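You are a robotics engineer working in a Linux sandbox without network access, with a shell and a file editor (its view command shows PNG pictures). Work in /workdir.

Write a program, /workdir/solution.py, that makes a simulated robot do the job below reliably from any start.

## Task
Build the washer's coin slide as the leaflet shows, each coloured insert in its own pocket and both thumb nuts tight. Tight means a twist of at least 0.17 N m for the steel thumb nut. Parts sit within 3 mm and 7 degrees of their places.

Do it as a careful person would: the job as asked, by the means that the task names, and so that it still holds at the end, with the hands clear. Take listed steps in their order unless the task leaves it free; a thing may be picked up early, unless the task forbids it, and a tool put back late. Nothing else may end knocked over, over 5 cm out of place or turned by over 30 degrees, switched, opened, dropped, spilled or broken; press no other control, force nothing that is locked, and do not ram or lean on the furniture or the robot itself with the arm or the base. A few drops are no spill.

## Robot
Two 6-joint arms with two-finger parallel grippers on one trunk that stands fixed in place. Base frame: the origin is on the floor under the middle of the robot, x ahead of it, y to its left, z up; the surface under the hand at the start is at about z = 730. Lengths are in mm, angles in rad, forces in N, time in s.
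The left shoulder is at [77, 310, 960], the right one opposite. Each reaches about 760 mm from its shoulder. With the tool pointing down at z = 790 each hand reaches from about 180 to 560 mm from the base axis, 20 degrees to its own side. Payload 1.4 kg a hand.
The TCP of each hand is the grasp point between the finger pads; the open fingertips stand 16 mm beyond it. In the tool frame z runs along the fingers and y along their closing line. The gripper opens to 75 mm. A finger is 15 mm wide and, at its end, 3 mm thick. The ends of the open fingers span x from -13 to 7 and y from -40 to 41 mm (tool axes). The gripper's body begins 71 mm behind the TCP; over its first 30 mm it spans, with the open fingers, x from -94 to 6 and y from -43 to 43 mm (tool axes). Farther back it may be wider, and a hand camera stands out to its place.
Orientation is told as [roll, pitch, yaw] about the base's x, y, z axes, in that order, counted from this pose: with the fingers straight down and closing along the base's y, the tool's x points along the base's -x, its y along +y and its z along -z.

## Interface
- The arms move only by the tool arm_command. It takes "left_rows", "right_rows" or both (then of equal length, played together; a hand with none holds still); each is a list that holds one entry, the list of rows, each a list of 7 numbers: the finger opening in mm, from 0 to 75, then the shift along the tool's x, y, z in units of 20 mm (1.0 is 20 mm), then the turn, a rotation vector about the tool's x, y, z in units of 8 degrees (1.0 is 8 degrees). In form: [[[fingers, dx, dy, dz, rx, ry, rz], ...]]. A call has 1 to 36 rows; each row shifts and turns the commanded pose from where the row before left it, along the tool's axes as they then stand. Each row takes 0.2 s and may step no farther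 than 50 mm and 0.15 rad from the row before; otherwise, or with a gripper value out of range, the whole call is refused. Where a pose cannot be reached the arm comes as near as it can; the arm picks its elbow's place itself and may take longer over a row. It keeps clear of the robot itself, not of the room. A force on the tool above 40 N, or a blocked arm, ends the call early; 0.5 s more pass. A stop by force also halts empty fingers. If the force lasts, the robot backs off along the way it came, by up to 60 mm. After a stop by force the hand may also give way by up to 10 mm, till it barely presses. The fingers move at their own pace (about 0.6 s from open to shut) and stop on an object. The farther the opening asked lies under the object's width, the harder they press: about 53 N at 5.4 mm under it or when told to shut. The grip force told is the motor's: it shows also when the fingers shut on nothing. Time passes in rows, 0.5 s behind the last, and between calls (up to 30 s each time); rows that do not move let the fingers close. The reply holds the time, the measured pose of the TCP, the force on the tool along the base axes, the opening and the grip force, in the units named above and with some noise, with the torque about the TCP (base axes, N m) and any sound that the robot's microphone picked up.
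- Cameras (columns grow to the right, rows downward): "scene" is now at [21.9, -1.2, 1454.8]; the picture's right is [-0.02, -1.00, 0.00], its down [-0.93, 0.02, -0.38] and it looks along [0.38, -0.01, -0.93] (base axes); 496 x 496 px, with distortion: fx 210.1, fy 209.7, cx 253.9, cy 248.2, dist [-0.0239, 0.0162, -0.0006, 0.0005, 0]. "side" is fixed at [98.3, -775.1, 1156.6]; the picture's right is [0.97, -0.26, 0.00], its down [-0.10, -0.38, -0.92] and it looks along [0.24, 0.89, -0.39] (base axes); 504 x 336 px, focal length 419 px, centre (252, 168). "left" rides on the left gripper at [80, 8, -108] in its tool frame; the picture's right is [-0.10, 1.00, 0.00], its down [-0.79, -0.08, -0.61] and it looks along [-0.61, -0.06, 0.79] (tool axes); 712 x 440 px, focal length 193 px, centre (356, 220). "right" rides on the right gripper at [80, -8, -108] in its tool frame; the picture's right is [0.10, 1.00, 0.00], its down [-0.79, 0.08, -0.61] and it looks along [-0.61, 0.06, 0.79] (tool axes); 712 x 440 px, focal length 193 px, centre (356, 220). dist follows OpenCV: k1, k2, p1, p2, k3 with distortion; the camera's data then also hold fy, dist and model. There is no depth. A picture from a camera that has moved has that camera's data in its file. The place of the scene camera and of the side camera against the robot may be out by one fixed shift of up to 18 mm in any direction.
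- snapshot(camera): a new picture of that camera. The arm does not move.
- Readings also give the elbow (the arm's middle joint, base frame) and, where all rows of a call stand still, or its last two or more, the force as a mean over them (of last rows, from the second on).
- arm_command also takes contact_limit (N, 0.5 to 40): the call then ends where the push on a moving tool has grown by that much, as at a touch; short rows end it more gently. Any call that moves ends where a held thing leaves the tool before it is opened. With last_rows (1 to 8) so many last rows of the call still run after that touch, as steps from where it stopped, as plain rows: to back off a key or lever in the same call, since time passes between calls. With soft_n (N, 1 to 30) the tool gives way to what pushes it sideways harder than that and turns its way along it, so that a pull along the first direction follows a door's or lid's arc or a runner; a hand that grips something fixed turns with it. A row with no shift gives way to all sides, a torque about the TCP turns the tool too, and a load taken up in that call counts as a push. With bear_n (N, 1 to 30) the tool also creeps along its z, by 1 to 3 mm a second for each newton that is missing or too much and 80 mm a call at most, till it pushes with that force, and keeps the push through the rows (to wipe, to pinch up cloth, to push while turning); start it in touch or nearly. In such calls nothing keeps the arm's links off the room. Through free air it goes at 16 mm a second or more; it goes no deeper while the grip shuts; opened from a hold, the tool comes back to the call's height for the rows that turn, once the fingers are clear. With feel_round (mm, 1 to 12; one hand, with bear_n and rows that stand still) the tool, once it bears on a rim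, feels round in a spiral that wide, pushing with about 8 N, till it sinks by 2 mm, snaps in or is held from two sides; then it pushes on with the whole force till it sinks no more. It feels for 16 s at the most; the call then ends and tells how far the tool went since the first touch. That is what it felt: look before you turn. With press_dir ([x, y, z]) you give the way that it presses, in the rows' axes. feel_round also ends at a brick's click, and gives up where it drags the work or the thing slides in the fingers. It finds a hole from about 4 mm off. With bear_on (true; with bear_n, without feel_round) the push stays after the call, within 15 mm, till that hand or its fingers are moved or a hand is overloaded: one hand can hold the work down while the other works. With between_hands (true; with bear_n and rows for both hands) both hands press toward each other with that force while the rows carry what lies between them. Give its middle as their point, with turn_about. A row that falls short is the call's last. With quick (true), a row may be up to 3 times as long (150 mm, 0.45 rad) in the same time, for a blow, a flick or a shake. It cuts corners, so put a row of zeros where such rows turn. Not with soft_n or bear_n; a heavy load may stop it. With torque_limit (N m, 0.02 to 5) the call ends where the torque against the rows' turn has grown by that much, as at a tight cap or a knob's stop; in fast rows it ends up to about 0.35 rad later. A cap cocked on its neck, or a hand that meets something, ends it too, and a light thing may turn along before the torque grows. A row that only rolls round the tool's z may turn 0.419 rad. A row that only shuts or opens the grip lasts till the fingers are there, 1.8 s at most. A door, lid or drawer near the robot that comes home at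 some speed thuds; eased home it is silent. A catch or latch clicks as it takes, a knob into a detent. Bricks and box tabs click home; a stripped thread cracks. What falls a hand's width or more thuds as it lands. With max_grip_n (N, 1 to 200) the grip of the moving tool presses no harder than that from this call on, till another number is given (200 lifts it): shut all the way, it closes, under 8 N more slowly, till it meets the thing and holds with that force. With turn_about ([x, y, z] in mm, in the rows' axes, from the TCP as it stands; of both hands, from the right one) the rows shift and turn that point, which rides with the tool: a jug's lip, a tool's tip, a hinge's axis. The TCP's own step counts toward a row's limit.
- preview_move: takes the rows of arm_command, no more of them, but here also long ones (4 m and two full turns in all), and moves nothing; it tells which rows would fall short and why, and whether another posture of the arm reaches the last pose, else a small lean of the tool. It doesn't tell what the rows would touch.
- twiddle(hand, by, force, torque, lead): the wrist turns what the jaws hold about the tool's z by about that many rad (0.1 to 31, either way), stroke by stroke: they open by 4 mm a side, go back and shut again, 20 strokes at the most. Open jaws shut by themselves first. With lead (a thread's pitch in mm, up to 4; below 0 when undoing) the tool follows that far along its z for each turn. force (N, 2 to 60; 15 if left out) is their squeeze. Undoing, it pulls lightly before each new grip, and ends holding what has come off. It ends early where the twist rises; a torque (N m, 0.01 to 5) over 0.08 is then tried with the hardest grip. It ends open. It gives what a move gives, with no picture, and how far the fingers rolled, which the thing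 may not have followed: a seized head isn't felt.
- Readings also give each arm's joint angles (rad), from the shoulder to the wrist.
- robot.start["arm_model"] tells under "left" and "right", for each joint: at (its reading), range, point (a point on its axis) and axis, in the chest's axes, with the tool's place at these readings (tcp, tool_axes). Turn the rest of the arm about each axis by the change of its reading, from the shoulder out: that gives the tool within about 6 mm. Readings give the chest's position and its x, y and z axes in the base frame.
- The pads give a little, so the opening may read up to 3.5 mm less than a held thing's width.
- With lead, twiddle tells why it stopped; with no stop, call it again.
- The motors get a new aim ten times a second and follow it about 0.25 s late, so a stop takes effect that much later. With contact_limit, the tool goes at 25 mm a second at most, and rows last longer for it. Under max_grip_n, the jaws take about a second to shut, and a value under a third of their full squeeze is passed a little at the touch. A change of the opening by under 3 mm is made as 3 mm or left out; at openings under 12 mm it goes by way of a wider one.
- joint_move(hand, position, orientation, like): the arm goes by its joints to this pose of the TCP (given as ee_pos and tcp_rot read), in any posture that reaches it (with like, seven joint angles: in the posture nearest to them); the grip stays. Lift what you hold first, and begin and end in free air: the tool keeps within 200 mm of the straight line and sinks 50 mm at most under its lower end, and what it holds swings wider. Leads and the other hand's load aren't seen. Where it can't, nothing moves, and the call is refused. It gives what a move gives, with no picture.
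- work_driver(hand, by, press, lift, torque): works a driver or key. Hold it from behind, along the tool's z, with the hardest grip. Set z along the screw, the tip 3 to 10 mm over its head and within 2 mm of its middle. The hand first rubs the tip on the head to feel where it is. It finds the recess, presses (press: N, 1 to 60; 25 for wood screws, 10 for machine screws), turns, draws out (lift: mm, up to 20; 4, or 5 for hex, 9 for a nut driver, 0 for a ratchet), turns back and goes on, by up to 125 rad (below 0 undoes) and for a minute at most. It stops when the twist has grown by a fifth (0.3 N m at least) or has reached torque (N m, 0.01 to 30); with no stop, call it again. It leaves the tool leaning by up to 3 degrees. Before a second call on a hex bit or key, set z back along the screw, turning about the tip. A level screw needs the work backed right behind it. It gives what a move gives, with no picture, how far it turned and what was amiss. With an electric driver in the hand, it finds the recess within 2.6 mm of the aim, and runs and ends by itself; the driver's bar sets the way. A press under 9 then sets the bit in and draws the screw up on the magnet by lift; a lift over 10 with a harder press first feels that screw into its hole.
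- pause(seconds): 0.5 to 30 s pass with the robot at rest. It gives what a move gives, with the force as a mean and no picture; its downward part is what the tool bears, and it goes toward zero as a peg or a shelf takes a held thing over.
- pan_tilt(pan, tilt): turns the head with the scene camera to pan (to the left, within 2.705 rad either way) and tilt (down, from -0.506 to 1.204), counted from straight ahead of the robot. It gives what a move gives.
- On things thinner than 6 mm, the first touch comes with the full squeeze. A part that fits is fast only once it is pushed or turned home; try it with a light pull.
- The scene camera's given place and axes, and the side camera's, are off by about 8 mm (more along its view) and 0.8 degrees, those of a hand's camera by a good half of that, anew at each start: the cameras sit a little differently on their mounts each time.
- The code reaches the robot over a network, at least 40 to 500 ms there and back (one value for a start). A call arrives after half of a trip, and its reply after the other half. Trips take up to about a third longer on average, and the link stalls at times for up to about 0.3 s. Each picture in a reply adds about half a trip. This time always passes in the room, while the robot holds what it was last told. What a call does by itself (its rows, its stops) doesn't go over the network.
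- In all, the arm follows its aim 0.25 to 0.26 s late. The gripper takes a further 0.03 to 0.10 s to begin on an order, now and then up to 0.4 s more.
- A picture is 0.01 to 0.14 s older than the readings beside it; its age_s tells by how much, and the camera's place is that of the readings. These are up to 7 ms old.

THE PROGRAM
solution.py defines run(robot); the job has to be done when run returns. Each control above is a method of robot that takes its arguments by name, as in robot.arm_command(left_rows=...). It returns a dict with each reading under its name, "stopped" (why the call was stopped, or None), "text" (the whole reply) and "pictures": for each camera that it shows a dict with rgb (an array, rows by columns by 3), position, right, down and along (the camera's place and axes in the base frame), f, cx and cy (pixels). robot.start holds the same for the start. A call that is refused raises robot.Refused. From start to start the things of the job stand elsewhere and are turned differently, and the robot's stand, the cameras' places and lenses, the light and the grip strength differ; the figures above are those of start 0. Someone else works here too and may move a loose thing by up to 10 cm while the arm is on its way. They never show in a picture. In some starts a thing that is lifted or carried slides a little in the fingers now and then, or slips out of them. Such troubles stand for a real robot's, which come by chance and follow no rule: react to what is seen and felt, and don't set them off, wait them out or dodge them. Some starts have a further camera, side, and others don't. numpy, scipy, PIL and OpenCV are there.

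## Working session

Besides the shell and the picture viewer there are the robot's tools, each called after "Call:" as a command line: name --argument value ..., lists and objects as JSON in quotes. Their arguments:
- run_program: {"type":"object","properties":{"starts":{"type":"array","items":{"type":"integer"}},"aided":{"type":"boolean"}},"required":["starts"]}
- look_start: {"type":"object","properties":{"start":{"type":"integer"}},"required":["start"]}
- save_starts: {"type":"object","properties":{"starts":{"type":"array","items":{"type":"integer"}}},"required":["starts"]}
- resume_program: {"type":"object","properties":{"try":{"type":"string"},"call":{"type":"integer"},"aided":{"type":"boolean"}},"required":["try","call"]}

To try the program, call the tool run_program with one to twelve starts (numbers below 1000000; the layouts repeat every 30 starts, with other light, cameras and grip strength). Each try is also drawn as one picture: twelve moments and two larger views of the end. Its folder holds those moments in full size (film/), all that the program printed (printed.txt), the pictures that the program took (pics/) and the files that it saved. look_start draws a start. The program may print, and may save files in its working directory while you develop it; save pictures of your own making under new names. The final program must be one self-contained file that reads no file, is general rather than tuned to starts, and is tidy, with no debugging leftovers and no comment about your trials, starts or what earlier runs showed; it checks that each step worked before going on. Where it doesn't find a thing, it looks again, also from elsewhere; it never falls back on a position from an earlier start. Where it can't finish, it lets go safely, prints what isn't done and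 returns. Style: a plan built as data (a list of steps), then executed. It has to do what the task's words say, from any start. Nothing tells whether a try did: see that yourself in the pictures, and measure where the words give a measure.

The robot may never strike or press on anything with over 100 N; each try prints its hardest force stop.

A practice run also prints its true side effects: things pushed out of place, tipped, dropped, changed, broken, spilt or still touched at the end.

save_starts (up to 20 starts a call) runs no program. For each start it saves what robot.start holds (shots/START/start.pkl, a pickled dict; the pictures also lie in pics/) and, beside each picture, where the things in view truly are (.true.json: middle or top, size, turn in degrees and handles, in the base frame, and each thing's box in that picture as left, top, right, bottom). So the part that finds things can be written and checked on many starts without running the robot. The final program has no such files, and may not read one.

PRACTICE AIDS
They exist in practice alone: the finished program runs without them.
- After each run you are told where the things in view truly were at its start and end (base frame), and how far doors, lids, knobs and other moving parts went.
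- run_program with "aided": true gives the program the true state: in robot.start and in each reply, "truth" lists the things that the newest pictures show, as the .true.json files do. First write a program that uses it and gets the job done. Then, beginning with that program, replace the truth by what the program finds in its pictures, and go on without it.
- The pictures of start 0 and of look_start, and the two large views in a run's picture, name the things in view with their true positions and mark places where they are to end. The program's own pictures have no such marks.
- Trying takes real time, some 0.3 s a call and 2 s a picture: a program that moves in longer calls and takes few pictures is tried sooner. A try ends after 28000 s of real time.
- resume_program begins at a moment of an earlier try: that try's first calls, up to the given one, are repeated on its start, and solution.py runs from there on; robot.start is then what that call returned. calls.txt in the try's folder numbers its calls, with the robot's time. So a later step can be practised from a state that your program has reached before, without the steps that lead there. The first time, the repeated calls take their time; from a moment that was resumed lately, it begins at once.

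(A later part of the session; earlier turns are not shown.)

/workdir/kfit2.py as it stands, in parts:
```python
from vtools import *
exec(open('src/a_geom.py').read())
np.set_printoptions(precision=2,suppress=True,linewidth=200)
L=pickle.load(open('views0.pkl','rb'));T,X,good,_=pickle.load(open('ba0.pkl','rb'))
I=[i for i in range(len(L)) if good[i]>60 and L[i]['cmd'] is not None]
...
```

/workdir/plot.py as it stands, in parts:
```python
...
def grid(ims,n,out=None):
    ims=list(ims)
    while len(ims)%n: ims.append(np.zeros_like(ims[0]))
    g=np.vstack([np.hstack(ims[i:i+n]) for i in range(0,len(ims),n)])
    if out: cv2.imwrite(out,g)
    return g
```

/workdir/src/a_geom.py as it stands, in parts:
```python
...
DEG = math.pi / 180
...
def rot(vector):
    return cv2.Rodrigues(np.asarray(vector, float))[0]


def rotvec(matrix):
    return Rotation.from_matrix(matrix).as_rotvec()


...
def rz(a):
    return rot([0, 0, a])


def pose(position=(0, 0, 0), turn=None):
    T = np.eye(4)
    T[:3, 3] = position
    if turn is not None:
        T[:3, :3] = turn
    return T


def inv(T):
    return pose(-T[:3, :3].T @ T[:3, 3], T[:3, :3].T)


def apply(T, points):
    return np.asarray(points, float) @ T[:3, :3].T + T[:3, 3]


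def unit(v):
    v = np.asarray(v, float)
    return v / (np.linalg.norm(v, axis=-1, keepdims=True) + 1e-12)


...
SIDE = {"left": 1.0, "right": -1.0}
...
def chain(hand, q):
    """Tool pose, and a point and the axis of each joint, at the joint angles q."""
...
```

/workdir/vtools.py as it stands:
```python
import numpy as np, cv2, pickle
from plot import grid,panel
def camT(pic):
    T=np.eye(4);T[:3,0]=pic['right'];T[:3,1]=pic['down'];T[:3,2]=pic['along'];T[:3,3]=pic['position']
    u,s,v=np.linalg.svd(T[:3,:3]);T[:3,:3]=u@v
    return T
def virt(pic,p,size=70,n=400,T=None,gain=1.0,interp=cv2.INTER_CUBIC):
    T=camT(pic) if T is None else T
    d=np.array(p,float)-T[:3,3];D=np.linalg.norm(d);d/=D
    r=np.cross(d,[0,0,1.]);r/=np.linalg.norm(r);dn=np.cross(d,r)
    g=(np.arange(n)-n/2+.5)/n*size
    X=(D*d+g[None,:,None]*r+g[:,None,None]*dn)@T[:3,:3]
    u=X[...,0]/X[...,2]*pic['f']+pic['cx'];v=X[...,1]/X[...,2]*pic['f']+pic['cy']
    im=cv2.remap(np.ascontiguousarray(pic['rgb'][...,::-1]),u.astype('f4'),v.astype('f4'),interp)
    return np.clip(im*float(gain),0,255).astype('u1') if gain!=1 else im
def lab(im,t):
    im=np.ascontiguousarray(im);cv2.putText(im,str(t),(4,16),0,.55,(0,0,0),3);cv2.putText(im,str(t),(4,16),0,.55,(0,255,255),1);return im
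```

```bash
cd /workdir && cat > gauge.py <<'EOF'
from vtools import *
exec(open('src/a_geom.py').read())
np.set_printoptions(precision=2,suppress=True,linewidth=200)
L=pickle.load(open('views0.pkl','rb'));T,X,good,_=pickle.load(open('ba0.pkl','rb'))
D,I,res,mount=pickle.load(open('kfit.pkl','rb'));x=res[(1,1,0,0)][0]
c=np.array([400,0,740.]);G=pose(x[:3],rot(x[3:6]))
X=apply(G,(X-c)*(1+x[6]))+c
for t in T: t[:3,3]=(t[:3,3]-c)*(1+x[6]);t[:]=G@t;t[:3,3]+=c
m=(X[:,0]>260)&(X[:,0]<600)&(abs(X[:,1])<350)&(abs(X[:,2]-745)<25);P=X[m]
print(len(P),np.histogram(P[:,2],np.arange(725,770,1.))[0])
w=np.abs(P[:,2]-np.median(P[:,2]))<3
for it in range(10):
    A=np.c_[P[:,:2]-c[:2],np.ones(len(P))];k=np.linalg.lstsq(A[w],P[w,2],rcond=None)[0];r=P[:,2]-A@k;w=abs(r)<max(.5,2-it*.3)
print(k*[1/DEG,1/DEG,1],w.sum(),r[w].std())
G=pose([0,0,740-k[2]],rot([-k[1],k[0],0]))
X=apply(G,X-c)+c
for t in T: t[:3,3]-=c;t[:]=G@t;t[:3,3]+=c
print(np.histogram(X[m,2],np.arange(725,770,1.))[0])
pickle.dump((T,X,good),open('g0.pkl','wb'))
EOF
python gauge.py
cat > ortho.py <<'EOF'
from vtools import *
exec(open('src/a_geom.py').read())
def gmask():
    m=np.full((440,712),255,'u1')
    cv2.fillPoly(m,[np.array([[215,305],[295,190],[320,190],[325,310],[400,290],[400,185],[428,185],[535,295],[480,400],[450,440],[300,440],[255,370]])],0)
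    return m
def ortho(pics,Ts,F,x0,x1,y0,y1,z,s,power=6,med=False):
    # picture: up=+x, left=+y
    yy,xx=np.meshgrid(np.arange(y1,y0,-1/s)-.5/s,np.arange(x1,x0,-1/s)-.5/s)
    P=apply(F,np.stack([xx,yy,np.full_like(xx,z)],-1)).astype('f4');acc=0;W=1e-30;M=gmask()
    for pic,T in zip(pics,Ts):
        d=P-T[:3,3].astype('f4');Y=d@T[:3,:3].astype('f4');zz=np.maximum(Y[...,2],1)
        u=(Y[...,0]/zz*193.2+pic['cx']-.5).astype('f4');v=(Y[...,1]/zz*193.2+pic['cy']-.5).astype('f4')
        ok=(cv2.remap(M,u,v,cv2.INTER_NEAREST)>0)&(Y[...,2]>5)
        w=ok*((np.abs(d[...,2])/zz**3*1e4).astype('f8'))**(power/2)*(np.abs(d[...,2])/np.linalg.norm(d,axis=-1))**power
        acc=acc+w[...,None]*cv2.remap(np.ascontiguousarray(pic['rgb'][...,::-1]),u,v,cv2.INTER_CUBIC);W=W+w
    return np.clip(acc/W[...,None],0,255).astype('u1')
def ticks(im,x0,x1,y0,y1,s,step=10,lines=False):
    im=np.ascontiguousarray(im)
    for x in np.arange(np.ceil(x0/step)*step,x1,step):
        v=int((x1-x)*s);cv2.line(im,(0,v),(im.shape[1] if lines else 8,v),(255,0,255));cv2.putText(im,'%d'%x,(9,v+4),0,.38,(255,0,0))
    for y in np.arange(np.ceil(y0/step)*step,y1,step):
        u=int((y1-y)*s);cv2.line(im,(u,0),(u,im.shape[0] if lines else 8),(255,0,255));cv2.putText(im,'%d'%y,(u-10,20),0,.38,(255,0,0))
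    return im
if __name__=='__main__':
    L=pickle.load(open('views0.pkl','rb'));T,X,good=pickle.load(open('g0.pkl','rb'))
    I=[i for i in range(len(L)) if good[i]>60 and i not in(6,7,60)]
    F=pose([475.5,55.5,740],rz(-5.5*DEG));b=(-260,160,-400,400)
    cv2.imwrite('v/a.png',ticks(ortho([L[i]['pic'] for i in I],T[I],F,*b,0,2,3),*b,2,20))
EOF
python ortho.py
```

```text
907 [  0   0   0   0   0   1   1   0   0   0   3  18 186 195 230  27  17  16  10  18  15  37  26   7   3   3   2   4   3   5   6   6   5   5   3   7   3   7   8  10   6   5   4   2]
[ -0.23  -0.11 738.74] 508 0.22045136514822802
[  0   0   0   0   0   0   2   0   0   0   0   4   5  32 301 292  24  17  12  15  17  14  36  29   7   2   3   3   1   6   1   9   4   7   4   4   4   4   8   8   7  10   6   4]
```

View /workdir/v/a.png

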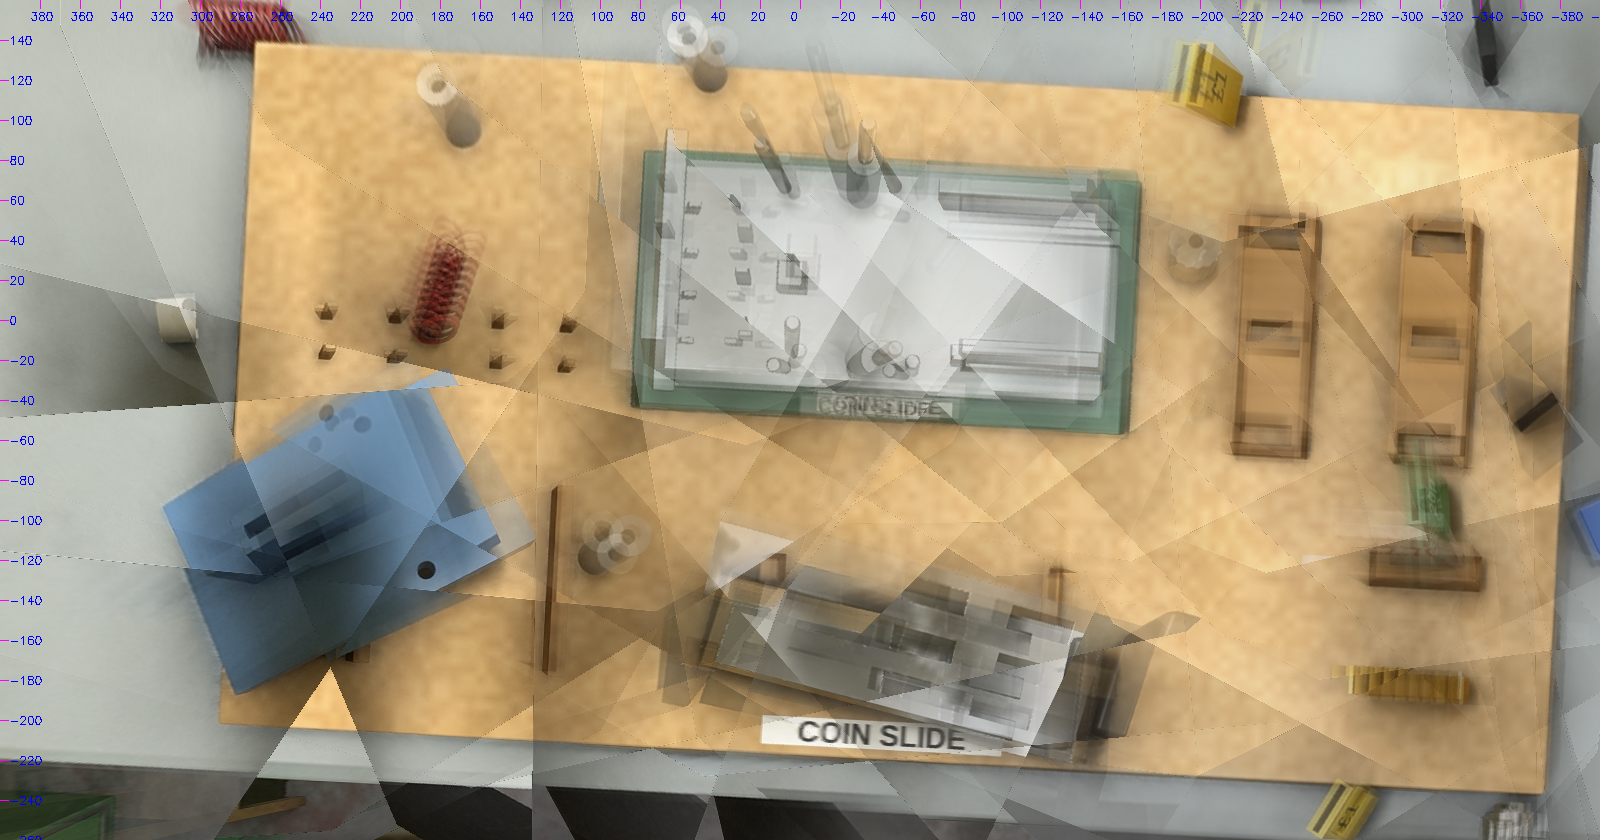

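```bash
cd /workdir && cat > o2.py <<'EOF'
from ortho import *
L=pickle.load(open('views0.pkl','rb'));T,X,good=pickle.load(open('g0.pkl','rb'))
F=pose([475.5,55.5,740],rz(-5.5*DEG))@pose([22,-30,0],rz(-3.11*DEG))
Tb=inv(F)@T;pickle.dump((Tb,apply(inv(F),X),good),open('g1.pkl','wb'))
np.set_printoptions(precision=0,suppress=True)
for i in list(range(11))+list(range(26,31)): print(i,Tb[i,:3,3],good[i])
b=(-70,70,-145,115);ims=[]
for i in (4,2,7,26):
    ims.append(lab(ticks(ortho([L[i]['pic']],[Tb[i]],np.eye(4),*b,8,3.3,1),*b,3.3,10),i))
grid(ims,2,'v/a.png')
Xb=apply(inv(F),X);m=(abs(Xb[:,0])<62)&(abs(Xb[:,1]+15)<125)
print(np.c_[np.arange(-2,50),np.histogram(Xb[m,2],np.arange(-2.5,50))[0]].T)
EOF
python o2.py
```

```text
0 [-115.   89.  160.] 123.0
1 [-49. 112. 195.] 107.0
2 [-78.  42. 190.] 239.0
3 [-54.   4. 184.] 141.0
4 [-19.  95. 217.] 40.0
5 [-105.   31.  158.] 260.0
6 [-36.  42. 194.] 87.0
7 [-65. -19. 185.] 206.0
8 [-55. -63. 184.] 207.0
9 [-10.  21. 217.] 60.0
10 [-97. -40. 160.] 224.0
26 [-81. -64. 160.] 196.0
27 [ -81. -141.  162.] 196.0
28 [ -10. -135.  198.] 61.0
29 [-68. -28. 177.] 177.0
30 [  16. -100.  210.] 87.0
[[-2 -1  0  1  2  3  4  5  6  7  8  9 10 11 12 13 14 15 16 17 18 19 20 21
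  22 23 24 25 26 27 28 29 30 31 32 33 34 35 36 37 38 39 40 41 42 43 44 45
  46 47 48 49]
 [ 0  0  0  0  0  0  1  0  2  2  0  1  0  0  0  0  1  2  0  0  1  2  2  0
   2  3  8  3  5  2  0  0  1  0  0  1  0  0  0  0  0  0  1  1  0  0  1  0
   0  0  0  0]]
```

View /workdir/v/a.png

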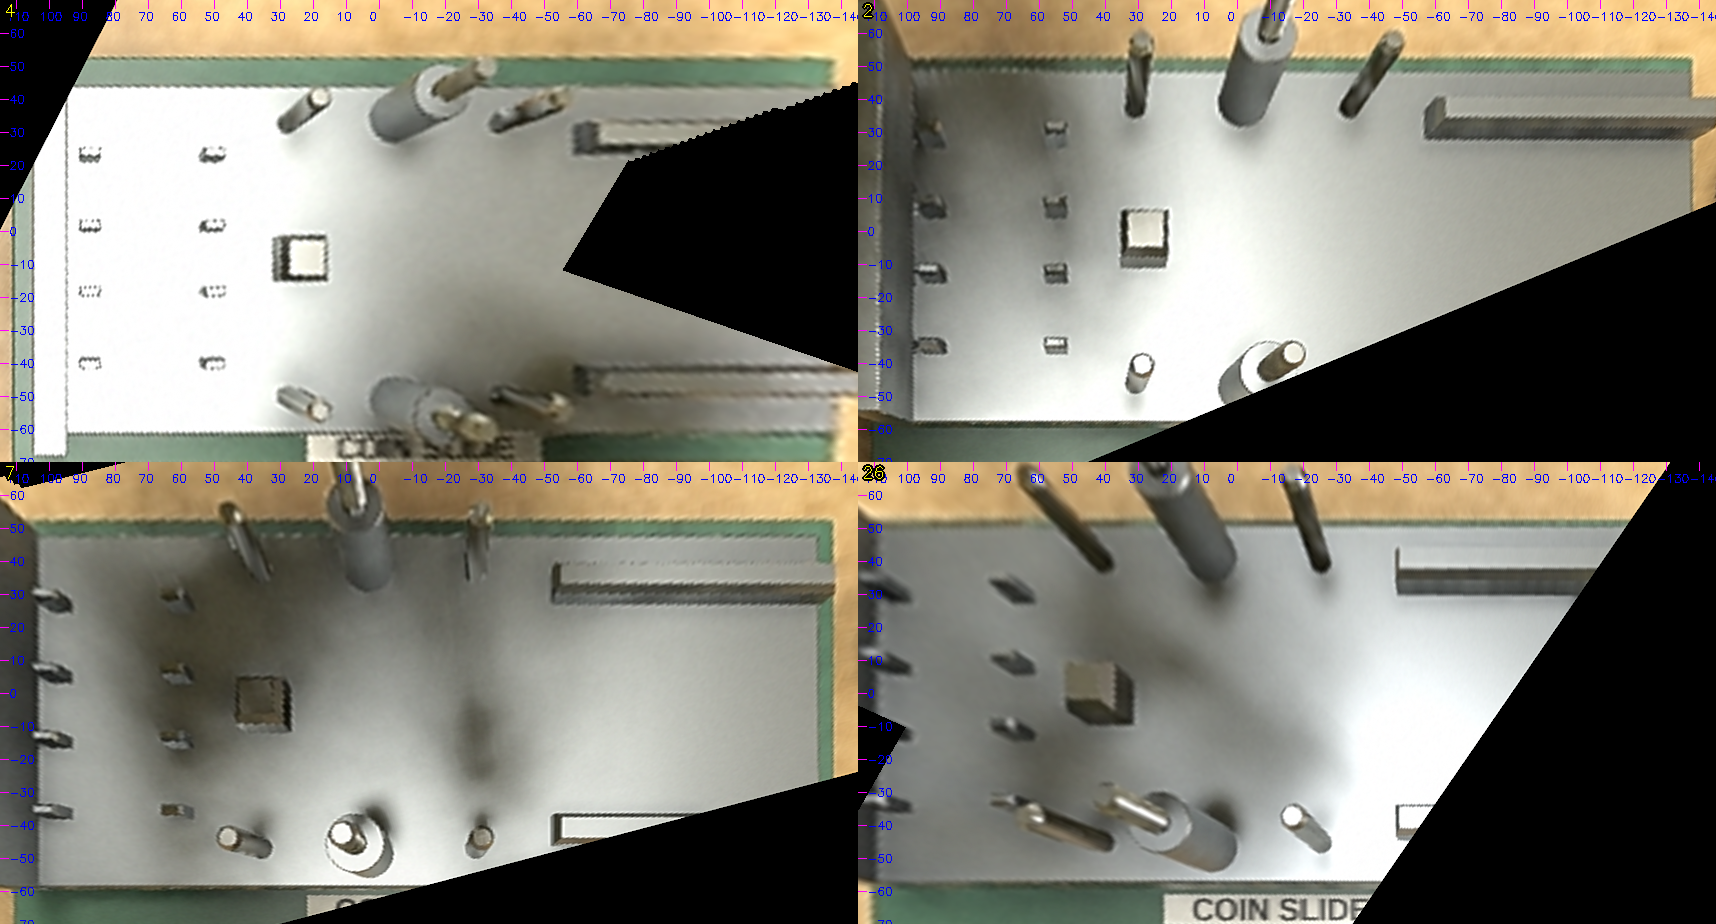

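```bash
cd /workdir && cat > src/b_shape.py <<'EOF'


# ---------------------------------------------------------------- shapes and their edges

FACES = 12


def rectangle(x0, x1, y0, y1):
    return np.array([[x0, y0], [x1, y0], [x1, y1], [x0, y1]], float)


def circle(x, y, radius, count):
    a = (np.arange(count) + 0.5) * 2 * math.pi / count
    return np.c_[x + radius * np.cos(a), y + radius * np.sin(a)]


class Shape:
    """A rigid thing made of convex solids, with points sampled along the edges that a camera sees."""

    def __init__(self, spacing):
        self.spacing = spacing
        self.solids = np.zeros((0, FACES, 4))
        self.corners = []
        self.edges = np.zeros((0, 14))
        self.posts = []
        self.tag = 0

    def line(self, a, b, normal, other):
        length = np.linalg.norm(b - a)
        count = max(1, int(length / self.spacing + 0.77))
        t = (np.arange(count)[:, None] + 0.5) / count
        rest = np.r_[(b - a) / length, normal, other, length / count, self.tag]
        self.edges = np.vstack([self.edges, np.c_[a + t * (b - a), np.tile(rest, (count, 1))]])

    def solid(self, low, high, edges=True):
        """The convex solid between two outlines; returns the normals of its sides."""
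        middle = (low.mean(0) + high.mean(0)) / 2
        sides = unit(np.cross(np.roll(low, -1, 0) - low, high - low))
        cap = unit(np.cross(low[1] - low[0], low[2] - low[1]))
        normals, points = np.vstack([sides, cap, cap]), np.vstack([low, low[0], high[0]])
        normals *= np.sign(((points - middle) * normals).sum(1))[:, None]
        planes = np.c_[normals, -(normals * points).sum(1)]
        self.solids = np.vstack([self.solids, planes[np.arange(FACES) % len(planes)][None]])
        self.corners.append(np.vstack([low, high]))
        count = len(low)
        for i in range(count if edges else 0):
            j = (i + 1) % count
            self.line(low[i], low[j], normals[i], normals[count])
            self.line(high[i], high[j], normals[i], normals[count + 1])
            self.line(low[j], high[j], normals[i], normals[j])
        return self

    def prism(self, outline, z0, z1, frame=np.eye(4), top=None, edges=True):
        ends = [apply(frame, np.c_[o, np.full(len(o), z)])
                for o, z in ((outline, z0), (outline if top is None else top, z1))]
        return self.solid(*ends, edges)

    def box(self, x0, x1, y0, y1, z0, z1, edges=True):
        return self.prism(rectangle(x0, x1, y0, y1), z0, z1, edges=edges)

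    def outline(self, outline, z, facing=1.0, frame=np.eye(4)):
        """The rim of a pocket, or of a label, in a flat face."""
        points, normal = apply(frame, np.c_[outline, np.full(len(outline), z)]), facing * frame[:3, 2]
        for a, b in zip(points, np.roll(points, -1, 0)):
            self.line(a, b, normal, normal)
        return self

    def ring(self, x, y, radius, z, facing=1.0, outer=False):
        count = max(12, int(2 * math.pi * radius / self.spacing + 0.77))
        out, up = np.c_[circle(0, 0, 1, count), np.zeros(count)], np.tile([0, 0, facing], (count, 1))
        rest = np.tile([2 * math.pi * radius / count, self.tag], (count, 1))
        rows = np.c_[[x, y, z] + radius * out, np.cross([0, 0, 1], out), up, out if outer else up, rest]
        self.edges = np.vstack([self.edges, rows])
        return self

    def post(self, x, y, radius, z0, z1, rims=(-1, 1)):
        """An upright cylinder."""
        self.prism(circle(x, y, radius, FACES - 2), z0, z1, edges=False)
        for facing in rims:
            self.ring(x, y, radius, z1 if facing > 0 else z0, facing, outer=True)
        count = max(1, int((z1 - z0) / self.spacing + 0.77))
        for z in z0 + (np.arange(count) + 0.5) * (z1 - z0) / count:
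            self.posts += [[x, y, z, radius, side, (z1 - z0) / count, self.tag] for side in (-1, 1)]
        return self

    def facing(self, eye):
        """Points, tangents, spacings and tags of the edges, and which of them face the eye."""
        e = self.edges
        to_eye = unit(eye - e[:, :3])
        front = np.maximum((to_eye * e[:, 6:9]).sum(1), (to_eye * e[:, 9:12]).sum(1)) > 0.05
        rows = e[:, [0, 1, 2, 3, 4, 5, 12, 13]]
        if self.posts:
            p = np.array(self.posts)
            d = eye[:2] - p[:, :2]
            ratio = p[:, 3] / (np.hypot(*d.T) + 1e-9)
            a = np.arctan2(d[:, 1], d[:, 0]) + p[:, 4] * np.arccos(np.minimum(ratio, 1))
            points = p[:, :3] + p[:, 3:4] * np.c_[np.cos(a), np.sin(a), 0 * a]
            rows = np.vstack([rows, np.c_[points, np.tile([0, 0, 1], (len(p), 1)), p[:, 5:]]])
            front = np.r_[front, ratio < 0.8]
        return rows, front

    def hides(self, points, eye, grow=-0.25):
        """Which of the points lie behind or inside the shape, seen from the eye."""
        hidden = np.zeros(len(points), bool)
        rays = points - eye
        lengths = (rays * rays).sum(1) + 1e-9
        for planes, corners in zip(self.solids, self.corners):
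            middle = corners.mean(0)
            reach = np.linalg.norm(corners - middle, axis=1).max() + 2 * max(grow, 0)
            along = np.clip(rays @ (middle - eye) / lengths, 0, 1)
            near = np.flatnonzero(((eye + along[:, None] * rays - middle) ** 2).sum(1) < reach * reach)
            if len(near):
                a = points[near] @ planes[:, :3].T + planes[:, 3] - grow
                b = planes[:, :3] @ eye + planes[:, 3] - grow
                t = a / np.where(a == b, 1e-9, a - b)
                enter = np.where(a > 0, np.where(b < 0, t, 2), 0).max(1)
                leave = np.where((a <= 0) & (b > 0), t, 1).min(1)
                hidden[near[enter < leave]] = True
        return hidden
EOF
cat > geo.py <<'EOF'
# offline fit of geometry and camera poses
from ortho import *
import scipy.sparse as sp
exec(open('src/b_shape.py').read())
np.set_printoptions(precision=2,suppress=True,linewidth=200)
FOC=193.2
def proj(pic,T,P):
    Y=(P-T[:3,3])@T[:3,:3];z=np.maximum(Y[...,2:],1)
    return Y[...,:2]/z*FOC+[pic['cx']-.5,pic['cy']-.5],Y[...,2]
GM=gmask()
def visible(shape,pic,T,others=(),mask=GM):
    rows,front=shape.facing(T[:3,3]);u,z=proj(pic,T,rows[:,:3])
    ok=front&(z>20)&(u[:,0]>4)&(u[:,0]<707)&(u[:,1]>4)&(u[:,1]<435)
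    i=np.flatnonzero(ok)
    if mask is not None: i=i[mask[u[i,1].astype(int),u[i,0].astype(int)]>0]
    i=i[~shape.hides(rows[i,:3],T[:3,3])]
    for s,F in others:
        Fi=inv(F);i=i[~s.hides(apply(Fi,rows[i,:3]),apply(Fi,T[:3,3]),1.0)]
    u2,_=proj(pic,T,rows[i,:3]+rows[i,3:6]*.1);t=(u2-u[i])*10;sc=np.linalg.norm(t,axis=1);t=unit(t)
    return i,rows,u[i],np.c_[-t[:,1],t[:,0]],np.minimum(1,sc*rows[i,6]/2.5)
def search(img,u,n,sig):
    R=max(2.5,2.5*sig);o=np.arange(-R-1,R+1.01,.5);t=np.c_[n[:,1],-n[:,0]];pr=0
    for k in(-.8,0,.8):
        P=(u[:,None]+o[None,:,None]*n[:,None]+k*t[:,None]).astype('f4');pr=pr+cv2.remap(img,P[...,0],P[...,1],cv2.INTER_CUBIC)/3
    g=np.linalg.norm(pr[:,2:]-pr[:,:-2],axis=2);o=o[1:-1]
    m=g[:,1:-1];pk=(m>g[:,2:])&(m>=g[:,:-2])&(m>6);sc=pk*np.sqrt(m)*np.exp(-.5*(o[1:-1]/sig/1.3)**2)
    j=sc.argmax(1);r=np.arange(len(u));a,b,c=g[r,j],g[r,j+1],g[r,j+2]
    d=o[j+1]+.25*(a-c)/np.minimum(a-2*b+c,-1e-6)
    return np.where(sc[r,j]>0,d,0),np.where(sc[r,j]>0,b,0)
def overlay(pic,T,shapes,p,size,n=600,gain=1,col=(255,0,255),mask=GM):
    pp=dict(pic,f=FOC,cx=pic['cx']-.5,cy=pic['cy']-.5);im=np.ascontiguousarray(virt(pp,p,size,n,T,gain))
    d=np.array(p,float)-T[:3,3];D=np.linalg.norm(d);d/=D;r=unit(np.cross(d,[0,0,1.]));dn=np.cross(d,r)
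    for s,F in shapes:
        i,rows,u,nn,w=visible(s,pic,inv(F)@T,mask=mask);Y=apply(F,rows[i,:3])-T[:3,3]
        for a,b in np.c_[Y@r,Y@dn]/(Y@d)[:,None]*D/size*n+n/2-.5:
            if 0<a<n and 0<b<n: cv2.circle(im,(int(a*8),int(b*8)),9,col,-1,cv2.LINE_AA,3)
    return im
def fit(build,par,pics,Ts,free_cam=(1,.004),sigs=(3,2,1.5,1,.7,.5,.5),others=(),fixed=(),psig=2.0,reach=330,mask=GM):
    """build(par)->(shape,frame). Ts are changed in place when free_cam."""
    names=[k for k in par if k not in fixed];par=dict(par);p0=dict(par);T0=Ts.copy()
    imgs=[p['rgb'].astype('f4') for p in pics];NP=len(names);N=NP+6*len(pics)
    for sig in sigs:
        S,F=build(par);dS=[]
        for k in names:
            for e in(1e-3,-1e-3):
                s2,F2=build(dict(par,**{k:par[k]+e}))
                if len(s2.edges)==len(S.edges) and len(s2.posts)==len(S.posts): break
            dS.append((s2,F2,e))
        H=np.zeros((N,N));g=np.zeros(N);E=[]
        for v,(pic,T) in enumerate(zip(pics,Ts)):
            Tl=inv(F)@T;i,rows,u,n,w=visible(S,pic,Tl,[(s,inv(F)@f) for s,f in others],mask)
            k=np.linalg.norm(rows[i,:3]-Tl[:3,3],axis=1)<reach;i,u,n,w=i[k],u[k],n[k],w[k]
            if len(i)<3: continue
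            d,st=search(imgs[v],u,n,sig);w=w*np.minimum(st/25,1)/(1+(d/sig)**2)**2/.6**2
            P=apply(F,rows[i,:3]);Y=(P-T[:3,3])@T[:3,:3]
            gp=(np.c_[n,-(n*Y[:,:2]).sum(1)/Y[:,2]]*FOC/Y[:,2:])@T[:3,:3].T
            J=np.stack([((apply(F2,s2.facing(apply(inv(F2),T[:3,3]))[0][i,:3])-P)*gp).sum(1)/e for s2,F2,e in dS],1) if NP else np.zeros((len(i),0))
            J=np.c_[J,-gp,np.cross(gp,P-T[:3,3])];c=np.r_[np.arange(NP),NP+6*v+np.arange(6)]
            H[np.ix_(c,c)]+=J.T@(J*w[:,None]);g[c]+=J.T@(w*d);E.append(d[st>0])
        fc=free_cam or(1e-4,1e-7);pw=np.r_[[1/psig**2]*NP,np.tile([fc[0]**-2]*3+[fc[1]**-2]*3,len(pics))]
        pr=np.r_[[par[k]-p0[k] for k in names],np.concatenate([np.r_[a[:3,3]-b[:3,3],rotvec(a[:3,:3]@b[:3,:3].T)] for a,b in zip(Ts,T0)])]
        C=np.linalg.inv(H+np.diag(pw));d=C@(g-pw*pr)
        for k,x in zip(names,d): par[k]+=x
        for v,T in enumerate(Ts): T[:3,3]+=d[NP+6*v:][:3];T[:3,:3]=rot(d[NP+6*v+3:][:3])@T[:3,:3]
    E=np.abs(np.concatenate(E));print('edge med %.2f px, <0.5: %.2f, n=%d'%(np.median(E),(E<.5).mean(),len(E)))
    print(' '.join('%s=%.2f(%.2f)'%(k,par[k],C[j,j]**.5) for j,k in enumerate(names)))
    return par
EOF
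cat > h1.py <<'EOF'
from geo import *
L=pickle.load(open('views0.pkl','rb'));T,X,good=pickle.load(open('g1.pkl','rb'))
par=dict(ox=-9,oy=1,oz=0,yaw=0,bx0=-234,bx1=106,by0=-357,by1=305,gx0=-66,gx1=60,gy0=-138,gy1=110,gz=14,sx=50,sy0=-127,sy1=101,fz=19,wy=93.6,wz=47,
 px=38.5,py0=-31,py1=31,pr=3,pz=45.5,tx=40.5,tr=8,tz=46,ur=3,uz=63,ky=27.6,kx=5.2,kw=5.2,kz=30.5,e0=9.3,e1=29.3,ey0=53,ey1=86.5,ex=1.5,ew=2.5,ez=27,rx0=30.6,rx1=36.6,ry0=-122,ry1=-52,rz=27)
def build(p):
    g=type('P',(),p);S=Shape(3.)
    S.spacing=6;S.box(g.bx0,g.bx1,g.by0,g.by1,-10,0);S.spacing=3
    S.box(g.gx0,g.gx1,g.gy0,g.gy1,0,g.gz).box(-g.sx,g.sx,g.sy0,g.sy1,g.gz,g.fz).box(-g.sx,g.sx,g.wy,g.sy1,g.fz,g.wz)
    S.spacing=2
    for s in(-1,1):
        for y in(g.py0,g.py1): S.post(s*g.px,y,g.pr,g.fz,g.pz)
        S.post(s*g.tx,0,g.tr,g.fz,g.tz).post(s*g.tx,0,g.ur,g.tz,g.uz)
        for x in(g.e0,g.e1):
            for y in(g.ey0,g.ey1): S.box(s*x-g.ex,s*x+g.ex,y-g.ew,y+g.ew,g.fz,g.ez)
        S.box(*sorted([s*g.rx0,s*g.rx1]),g.ry0,g.ry1,g.fz,g.rz)
    S.box(-g.kx,g.kx,g.ky-g.kw,g.ky+g.kw,g.fz,g.kz)
    return S,pose([g.ox,g.oy,g.oz],rz(g.yaw/100))
if __name__=='__main__':
    I=[0,1,2,3,5,7,8,10,26,27,29,30]
    Ts=T[I].copy();par=fit(build,par,[L[i]['pic'] for i in I],Ts,free_cam=(.3,.001),fixed=['oz'],psig=3)
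    pickle.dump(par,open('hpar.pkl','wb'))
    grid([lab(overlay(L[I[k]]['pic'],Ts[k],[build(par)],p,150,700),I[k]) for k,p in((0,[-9,50,25]),(2,[-9,50,25]),(8,[-9,30,25]),(9,[-9,-80,20]))],2,'v/a.png')
EOF
time python h1.py
```

```text
edge med 0.25 px, <0.5: 0.77, n=12773
ox=-9.68(0.11) oy=1.70(0.10) yaw=-0.03(0.03) bx0=-230.79(0.21) bx1=110.05(0.09) by0=-357.00(3.00) by1=306.10(0.39) gx0=-62.49(0.06) gx1=62.18(0.07) gy0=-139.41(0.12) gy1=109.63(0.11) gz=8.00(0.13) sx=49.24(0.04) sy0=-126.81(0.11) sy1=101.03(0.09) fz=20.30(0.12) wy=92.84(0.08) wz=46.38(0.12) px=38.81(0.04) py0=-30.17(0.04) py1=30.13(0.04) pr=2.93(0.01) pz=45.34(0.12) tx=40.21(0.04) tr=6.85(0.02) tz=46.78(0.12) ur=2.88(0.02) uz=63.70(0.12) ky=27.51(0.06) kx=6.13(0.06) kw=5.64(0.05) kz=29.78(0.21) e0=9.20(0.04) e1=29.22(0.04) ey0=52.26(0.06) ey1=86.47(0.08) ex=1.30(0.03) ew=3.04(0.03) ez=27.42(0.13) rx0=30.63(0.03) rx1=36.72(0.04) ry0=-123.77(0.17) ry1=-52.03(0.08) rz=29.41(0.12)
real	0m8.755s
user	0m12.117s
sys	0m0.242s
```

View /workdir/v/a.png

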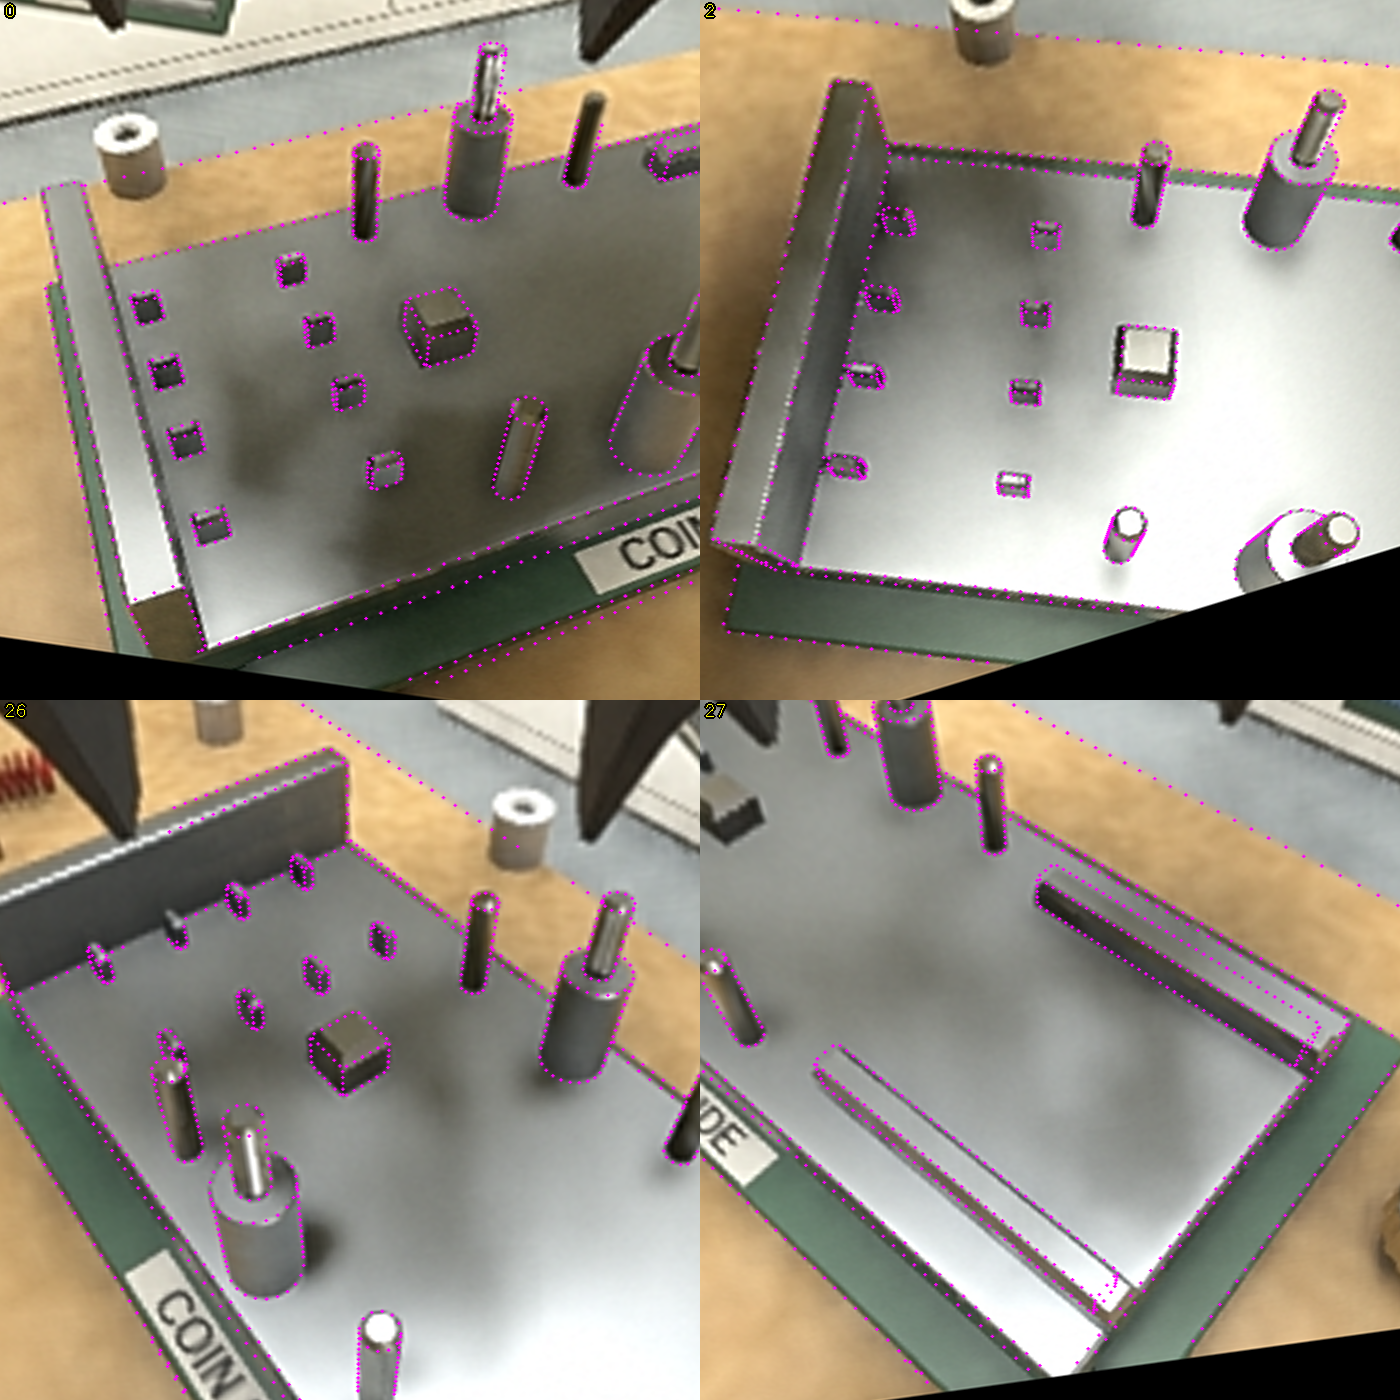

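```bash
cd /workdir && cat > h2.py <<'EOF'
from geo import *
import json,glob
L=pickle.load(open('views0.pkl','rb'));T,X,good=pickle.load(open('g1.pkl','rb'));hp=pickle.load(open('hpar.pkl','rb'))
T=inv(pose([hp['ox'],hp['oy'],0],rz(hp['yaw']/100)))@T
F0=inv(pose([22,-30,0],rz(-3.11*DEG))@pose([hp['ox'],hp['oy'],0]))
I=[i for i in range(len(L)) if good[i]>60 and i not in(6,60)]
pics=[L[i]['pic'] for i in I]
A=[];B=[]
def roller(p):
    S=Shape(1.5).post(0,0,p['r'],0,p['h']).ring(0,0,p['b'],p['h']);return S,pose([p['x'],p['y'],p['z']])
for o,t in(((123,45),(592,114)),((-119,103),(355,182)),((95,169),(570,237))):
    q=apply(F0,[*o,0]);p=fit(roller,dict(x=q[0],y=q[1],z=0,r=9,h=18,b=4),pics,T[I].copy(),None,reach=250);A.append([p['x'],p['y']]);B.append(t)
def box(p):
    S=Shape(1.5).box(-p['l']/2,p['l']/2,-p['w']/2,p['w']/2,0,p['h']);return S,pose([p['x'],p['y'],p['z']],rz(p['a']/20))
def sim(A,B):
    a=np.array(A)@[1,1j];b=np.array(B)@[1,1j];k=np.linalg.lstsq(np.c_[a,np.ones(len(a))],b,rcond=None)[0];print('scale',abs(k[0]),'yaw',np.angle(k[0])/DEG,k[1],'res',np.round(a*k[0]+k[1]-b,1));return k
k=sim(A,B)
for t,yaw,z,size in(((567,-145),-13,0,(26,8,27)),((359,-240),-178,0,(26,8,27)),((405,-289),127,0,(26,8,27)),((210,-187),-35,-10,(26,8,27)),((329,-230),-96,0,(43,5,42)),((348,-323),21,-10,(26,27,8))):
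    q=(t[0]+1j*t[1]-k[1])/k[0];p=fit(box,dict(x=q.real,y=q.imag,z=z,a=(yaw*DEG-np.angle(k[0]))*20,l=size[0],w=size[1],h=size[2]),pics,T[I].copy(),None,reach=250,sigs=(4,3,3,2,2,1.5,1,.7,.5,.5));A.append([p['x'],p['y']]);B.append(t)
    k=sim(A,B)
pickle.dump((T,good,k),open('g2.pkl','wb'))
EOF
time python h2.py
```

```text
edge med 0.14 px, <0.5: 0.86, n=289
x=105.91(0.21) y=78.51(0.08) z=0.24(0.39) r=9.00(0.08) h=17.60(0.30) b=3.76(0.20)
edge med 0.24 px, <0.5: 0.78, n=715
x=-137.89(0.03) y=122.51(0.04) z=0.28(0.10) r=9.09(0.03) h=17.65(0.11) b=3.57(0.09)
edge med 0.14 px, <0.5: 0.91, n=112
x=71.33(0.61) y=200.12(0.16) z=0.32(0.59) r=9.02(0.15) h=17.75(0.38) b=3.69(0.38)
scale 0.994095941887044 yaw -5.861456306954418 (479.11865640617134+46.7682559664558j) res [-0.2-0.3j  0.2-0.1j -0. +0.4j]
edge med 0.16 px, <0.5: 0.84, n=1031
x=106.81(0.03) y=-182.98(0.04) z=1.28(0.09) a=-2.60(0.06) l=26.21(0.05) w=8.07(0.06) h=25.78(0.09)
scale 0.9943573448817629 yaw -5.766681351902195 (479.3994985436885+46.69212110720207j) res [ 0. -0.2j  0.2-0.3j -0. +0.6j -0.2-0.j ]
edge med 0.23 px, <0.5: 0.75, n=2423
x=-91.26(0.02) y=-298.92(0.02) z=1.49(0.07) a=-60.29(0.03) l=26.14(0.04) w=8.09(0.03) h=25.77(0.08)
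scale 0.994585406952239 yaw -5.78015319126466 (479.3525599337298+46.68174755399832j) res [ 0. -0.2j  0.2-0.3j -0. +0.6j -0.3-0.1j  0.1+0.j ]
edge med 0.14 px, <0.5: 0.91, n=1440
x=-39.98(0.02) y=-343.14(0.02) z=1.70(0.08) a=46.49(0.05) l=25.99(0.04) w=7.92(0.05) h=25.55(0.09)
scale 0.9947902963023254 yaw -5.798069275001481 (479.30543172143786+46.67101558013832j) res [ 0. -0.3j  0.2-0.2j  0. +0.6j -0.4-0.2j -0.1+0.j   0.3+0.1j]
edge med 0.14 px, <0.5: 0.90, n=1010
x=-245.19(0.03) y=-261.73(0.05) z=-8.28(0.17) a=-10.01(0.06) l=26.27(0.07) w=8.23(0.06) h=25.58(0.16)
scale 0.994729429354908 yaw -5.827712517258786 (479.30298777173437+46.74644932159595j) res [ 0. -0.3j  0.2-0.1j  0.1+0.6j -0.5-0.1j -0.2+0.2j  0.1+0.2j  0.2-0.5j]
edge med 0.23 px, <0.5: 0.72, n=3484
x=-122.44(0.01) y=-292.00(0.02) z=-3.88(0.12) a=-31.39(0.02) l=42.94(0.04) w=5.09(0.03) h=46.41(0.12)
scale 0.9947067279816271 yaw -5.818535511247423 (479.3280104639407+46.734146876522175j) res [ 0.1-0.3j  0.2-0.1j  0.1+0.6j -0.4-0.1j -0.1+0.1j  0.2+0.2j  0.3-0.5j -0.3+0.1j]
edge med 0.23 px, <0.5: 0.72, n=1195
x=-93.40(0.03) y=-383.77(0.03) z=-9.56(0.07) a=9.49(0.05) l=26.19(0.05) w=26.72(0.06) h=7.63(0.09)
scale 0.9944606183059359 yaw -5.828205165283999 (479.31448128135287+46.75613485874089j) res [ 0. -0.3j  0.3-0.1j  0.1+0.5j -0.5-0.1j -0.2+0.2j  0.1+0.3j  0.3-0.4j -0.3+0.2j  0.2-0.5j]
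real	0m6.964s
user	0m12.034s
sys	0m0.596s
```

```bash
cd /workdir && cat > kfit3.py <<'EOF'
from vtools import *
exec(open('src/a_geom.py').read())
np.set_printoptions(precision=2,suppress=True,linewidth=200)
L=pickle.load(open('views0.pkl','rb'));T,good,k=pickle.load(open('g2.pkl','rb'))
T[:,:3,3]*=abs(k[0]);B=pose([k[1].real,k[1].imag,740],rz(np.angle(k[0])));pickle.dump((T,good,B),open('g3.pkl','wb'))
D,I,res,mount=pickle.load(open('kfit.pkl','rb'))
D=[(*d[:4],B@T[i]) for d,i in zip(D,I)]
def fitk(h,use,bs=(15,.03),verbose=False):
    sig=np.r_[[bs[0]]*3,[bs[1]]*3,[4.5]*3,[.008]*3,[.05]*6,[.02]*6,[.01]*6,[.03]*6,[.01]*6];x=np.zeros(len(sig))
    for it in range(15):
        out=[];Js=[];foot=np.array([60,300*SIDE[h],960.]);G=pose(foot+x[:3],rot(x[3:6]))@pose(-foot)
        for hh,q,g,sg,Tm in D:
            if hh!=h: continue
            p=x[6:];F=[np.ones(6),use[0]*g,use[1]*sg,use[2]*(q-[.4,.5,1.6,.6,1.57,0]),use[3]*np.tanh(g/.1)]
            qq=q+sum(p[6+6*n:12+6*n]*f for n,f in enumerate(F))
            Tt,P,A=chain(h,qq);C=G@Tt@mount[h]@pose(p[:3],rot(p[3:6]));P=apply(G,P);A=A@G[:3,:3].T
            out.append(np.r_[C[:3,3]-Tm[:3,3],rotvec(C[:3,:3]@Tm[:3,:3].T)*200])
            J=np.zeros((6,len(x)));J[:3,:3]=np.eye(3);J[:3,3:6]=np.cross(np.eye(3),C[:3,3]-foot).T;J[3:,3:6]=200*np.eye(3)
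            J[:3,6:9]=C[:3,:3];J[3:,9:12]=200*C[:3,:3];Jq=np.vstack([np.cross(A,C[:3,3]-P).T,200*A.T])
            for n,f in enumerate(F): J[:,12+6*n:18+6*n]=Jq*f
            Js.append(J)
        R=np.array(out);J=np.array(Js);w=1/np.sqrt(1+(np.linalg.norm(R,axis=1)/(2 if it>2 else 50))**2)/.5
        A=(J*w[:,None,None]).reshape(-1,len(x))*sig;b=(R*w[:,None]).ravel();H=A.T@A+np.eye(len(x))
        x-=sig*np.linalg.solve(H,A.T@b+x/sig)
    sd=np.sqrt(np.diag(np.linalg.inv(H)))*sig;p=x[6:]
    print(h,use,'med',np.median(np.abs(R),0)*1.48,'base',x[:3],x[3:6]/DEG,'+-',sd[:3])
    if verbose: print('  mount',p[:3],p[3:6]/DEG,'off',p[6:12]/DEG,'\n   c',p[12:18]/DEG,'bl',p[18:24]/DEG,'\n   gain%',p[24:30]*100,'gs',p[30:]/DEG)
    return x,R
if __name__=='__main__':
  for h in SIDE:
    fitk(h,(1,1,0,0),(1e-3,1e-6),1);fitk(h,(1,1,1,1),(1e-3,1e-6),1)
    fitk(h,(0,0,0,0));fitk(h,(0,1,0,0));fitk(h,(1,1,0,0),verbose=1);fitk(h,(1,1,1,1),verbose=1)
EOF
python kfit3.py
```

```text
left (1, 1, 0, 0) med [1.44 4.2  1.04 1.36 1.01 0.61] base [-0.  0.  0.] [-0.  0. -0.] +- [0. 0. 0.]
  mount [-1.42  4.28  0.44] [0.3  0.65 0.62] off [ 2.03 -4.8   1.95 -6.39  1.78 -2.16] 
   c [0.   0.14 0.67 0.25 2.1  0.  ] bl [-0.39 -0.05  0.01  0.28  0.08 -0.28] 
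   gain% [0. 0. 0. 0. 0. 0.] gs [0. 0. 0. 0. 0. 0.]
left (1, 1, 1, 1) med [1.26 3.06 0.72 0.73 0.7  0.86] base [-0. -0. -0.] [-0. -0. -0.] +- [0. 0. 0.]
  mount [-3.47 -0.93  3.62] [-0.1   0.6   0.64] off [ 1.8  -4.63  4.54 -3.69  1.66 -2.43] 
   c [ 0.    0.06  0.11 -1.32  0.09 -0.  ] bl [-0.2   0.01  0.06  0.36  0.14 -0.23] 
   gain% [ 1.67 -0.01 -3.2  -6.74 -1.31  0.2 ] gs [ 0.   -0.19  0.18 -0.72  0.66 -0.01]
left (0, 0, 0, 0) med [0.32 0.58 0.47 0.3  0.38 0.38] base [-20.25  -5.63   6.61] [-0.18 -0.91 -0.01] +- [0.41 0.65 1.48]
left (0, 1, 0, 0) med [0.28 0.42 0.4  0.23 0.33 0.31] base [-20.28  -5.93   4.39] [-0.17 -0.91 -0.  ] +- [0.4  0.64 1.48]
left (1, 1, 0, 0) med [0.31 0.27 0.22 0.15 0.16 0.29] base [-19.59  -6.18   0.66] [-0.17 -0.87 -0.  ] +- [0.44 0.63 2.14]
  mount [-4.82  0.6   1.16] [0.17 0.19 0.42] off [ 0.01 -0.17  0.28 -4.19  1.31 -3.97] 
   c [ 0.    0.07 -0.09  0.45  0.96  0.01] bl [-0.17 -0.04 -0.06 -0.08 -0.13 -0.06] 
   gain% [0. 0. 0. 0. 0. 0.] gs [0. 0. 0. 0. 0. 0.]
left (1, 1, 1, 1) med [0.34 0.27 0.22 0.1  0.15 0.26] base [-19.59  -6.16  -0.4 ] [-0.18 -0.85 -0.01] +- [0.66 0.65 3.16]
  mount [-4.82  0.54  1.26] [0.16 0.18 0.41] off [ 0.01  0.73 -0.67 -3.76  1.33 -3.97] 
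   c [ 0.   -0.05  0.08  0.17  0.11  0.01] bl [-0.17 -0.04 -0.06 -0.07 -0.11 -0.05] 
   gain% [-0.08  1.85  0.16 -0.53 -0.85 -0.01] gs [ 0.    0.03 -0.03 -0.07  0.03  0.02]
right (1, 1, 0, 0) med [1.36 2.23 1.11 0.45 1.35 0.25] base [ 0.  0. -0.] [ 0. -0.  0.] +- [0. 0. 0.]
  mount [-1.78 -8.73  0.3 ] [ 0.16 -0.16 -0.16] off [ 0.55  1.9  -2.61  4.02  1.66 -2.89] 
   c [ 0.   -0.04 -0.13  0.84  0.09  0.03] bl [-0.23 -0.15 -0.03  0.07 -0.08 -0.11] 
   gain% [0. 0. 0. 0. 0. 0.] gs [0. 0. 0. 0. 0. 0.]
right (1, 1, 1, 1) med [1.51 1.11 0.97 0.48 1.15 1.06] base [ 0.  0. -0.] [ 0. -0.  0.] +- [0. 0. 0.]
  mount [-1.4  -6.99 -0.5 ] [ 0.04 -0.2  -0.2 ] off [ 0.45  2.18 -3.62  3.67  1.63 -2.88] 
   c [ 0.   -0.03  0.01  1.69 -0.    0.07] bl [-0.18 -0.13 -0.02  0.01 -0.1  -0.11] 
   gain% [-2.01  1.12  1.76  2.81  0.49 -0.04] gs [ 0.    0.09 -0.14  0.02  0.27  0.17]
right (0, 0, 0, 0) med [0.83 0.96 0.93 0.44 0.6  0.54] base [10.11  1.87  0.23] [ 0.04 -0.28  0.19] +- [0.31 0.38 0.93]
right (0, 1, 0, 0) med [0.55 0.35 0.25 0.29 0.62 0.21] base [10.03  1.69 -1.7 ] [ 0.16 -0.22  0.2 ] +- [0.29 0.36 0.86]
right (1, 1, 0, 0) med [0.42 0.32 0.27 0.17 0.3  0.26] base [10.66  1.9  -2.38] [ 0.22 -0.2   0.2 ] +- [0.29 0.36 0.97]
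  mount [-1.44 -4.91 -1.94] [ 0.01 -0.27 -0.25] off [ 0.55 -0.03 -1.03  3.22  1.77 -2.7 ] 
   c [0.   0.03 0.14 0.35 0.69 0.04] bl [-0.22 -0.12 -0.03 -0.02 -0.1  -0.1 ] 
   gain% [0. 0. 0. 0. 0. 0.] gs [0. 0. 0. 0. 0. 0.]
right (1, 1, 1, 1) med [0.3  0.31 0.29 0.14 0.23 0.27] base [10.41  1.79 -3.44] [ 0.21 -0.18  0.2 ] +- [0.35 0.36 1.19]
  mount [-1.35 -4.58 -2.12] [ 0.   -0.24 -0.23] off [ 0.55 -0.18 -0.6   3.35  1.78 -2.68] 
   c [ 0.    0.05  0.03  0.13 -0.19  0.06] bl [-0.22 -0.11  0.   -0.03 -0.12 -0.06] 
   gain% [-0.2  -0.05 -0.07 -0.11 -0.07 -0.06] gs [ 0.   -0.01 -0.02  0.18  0.18  0.15]
```

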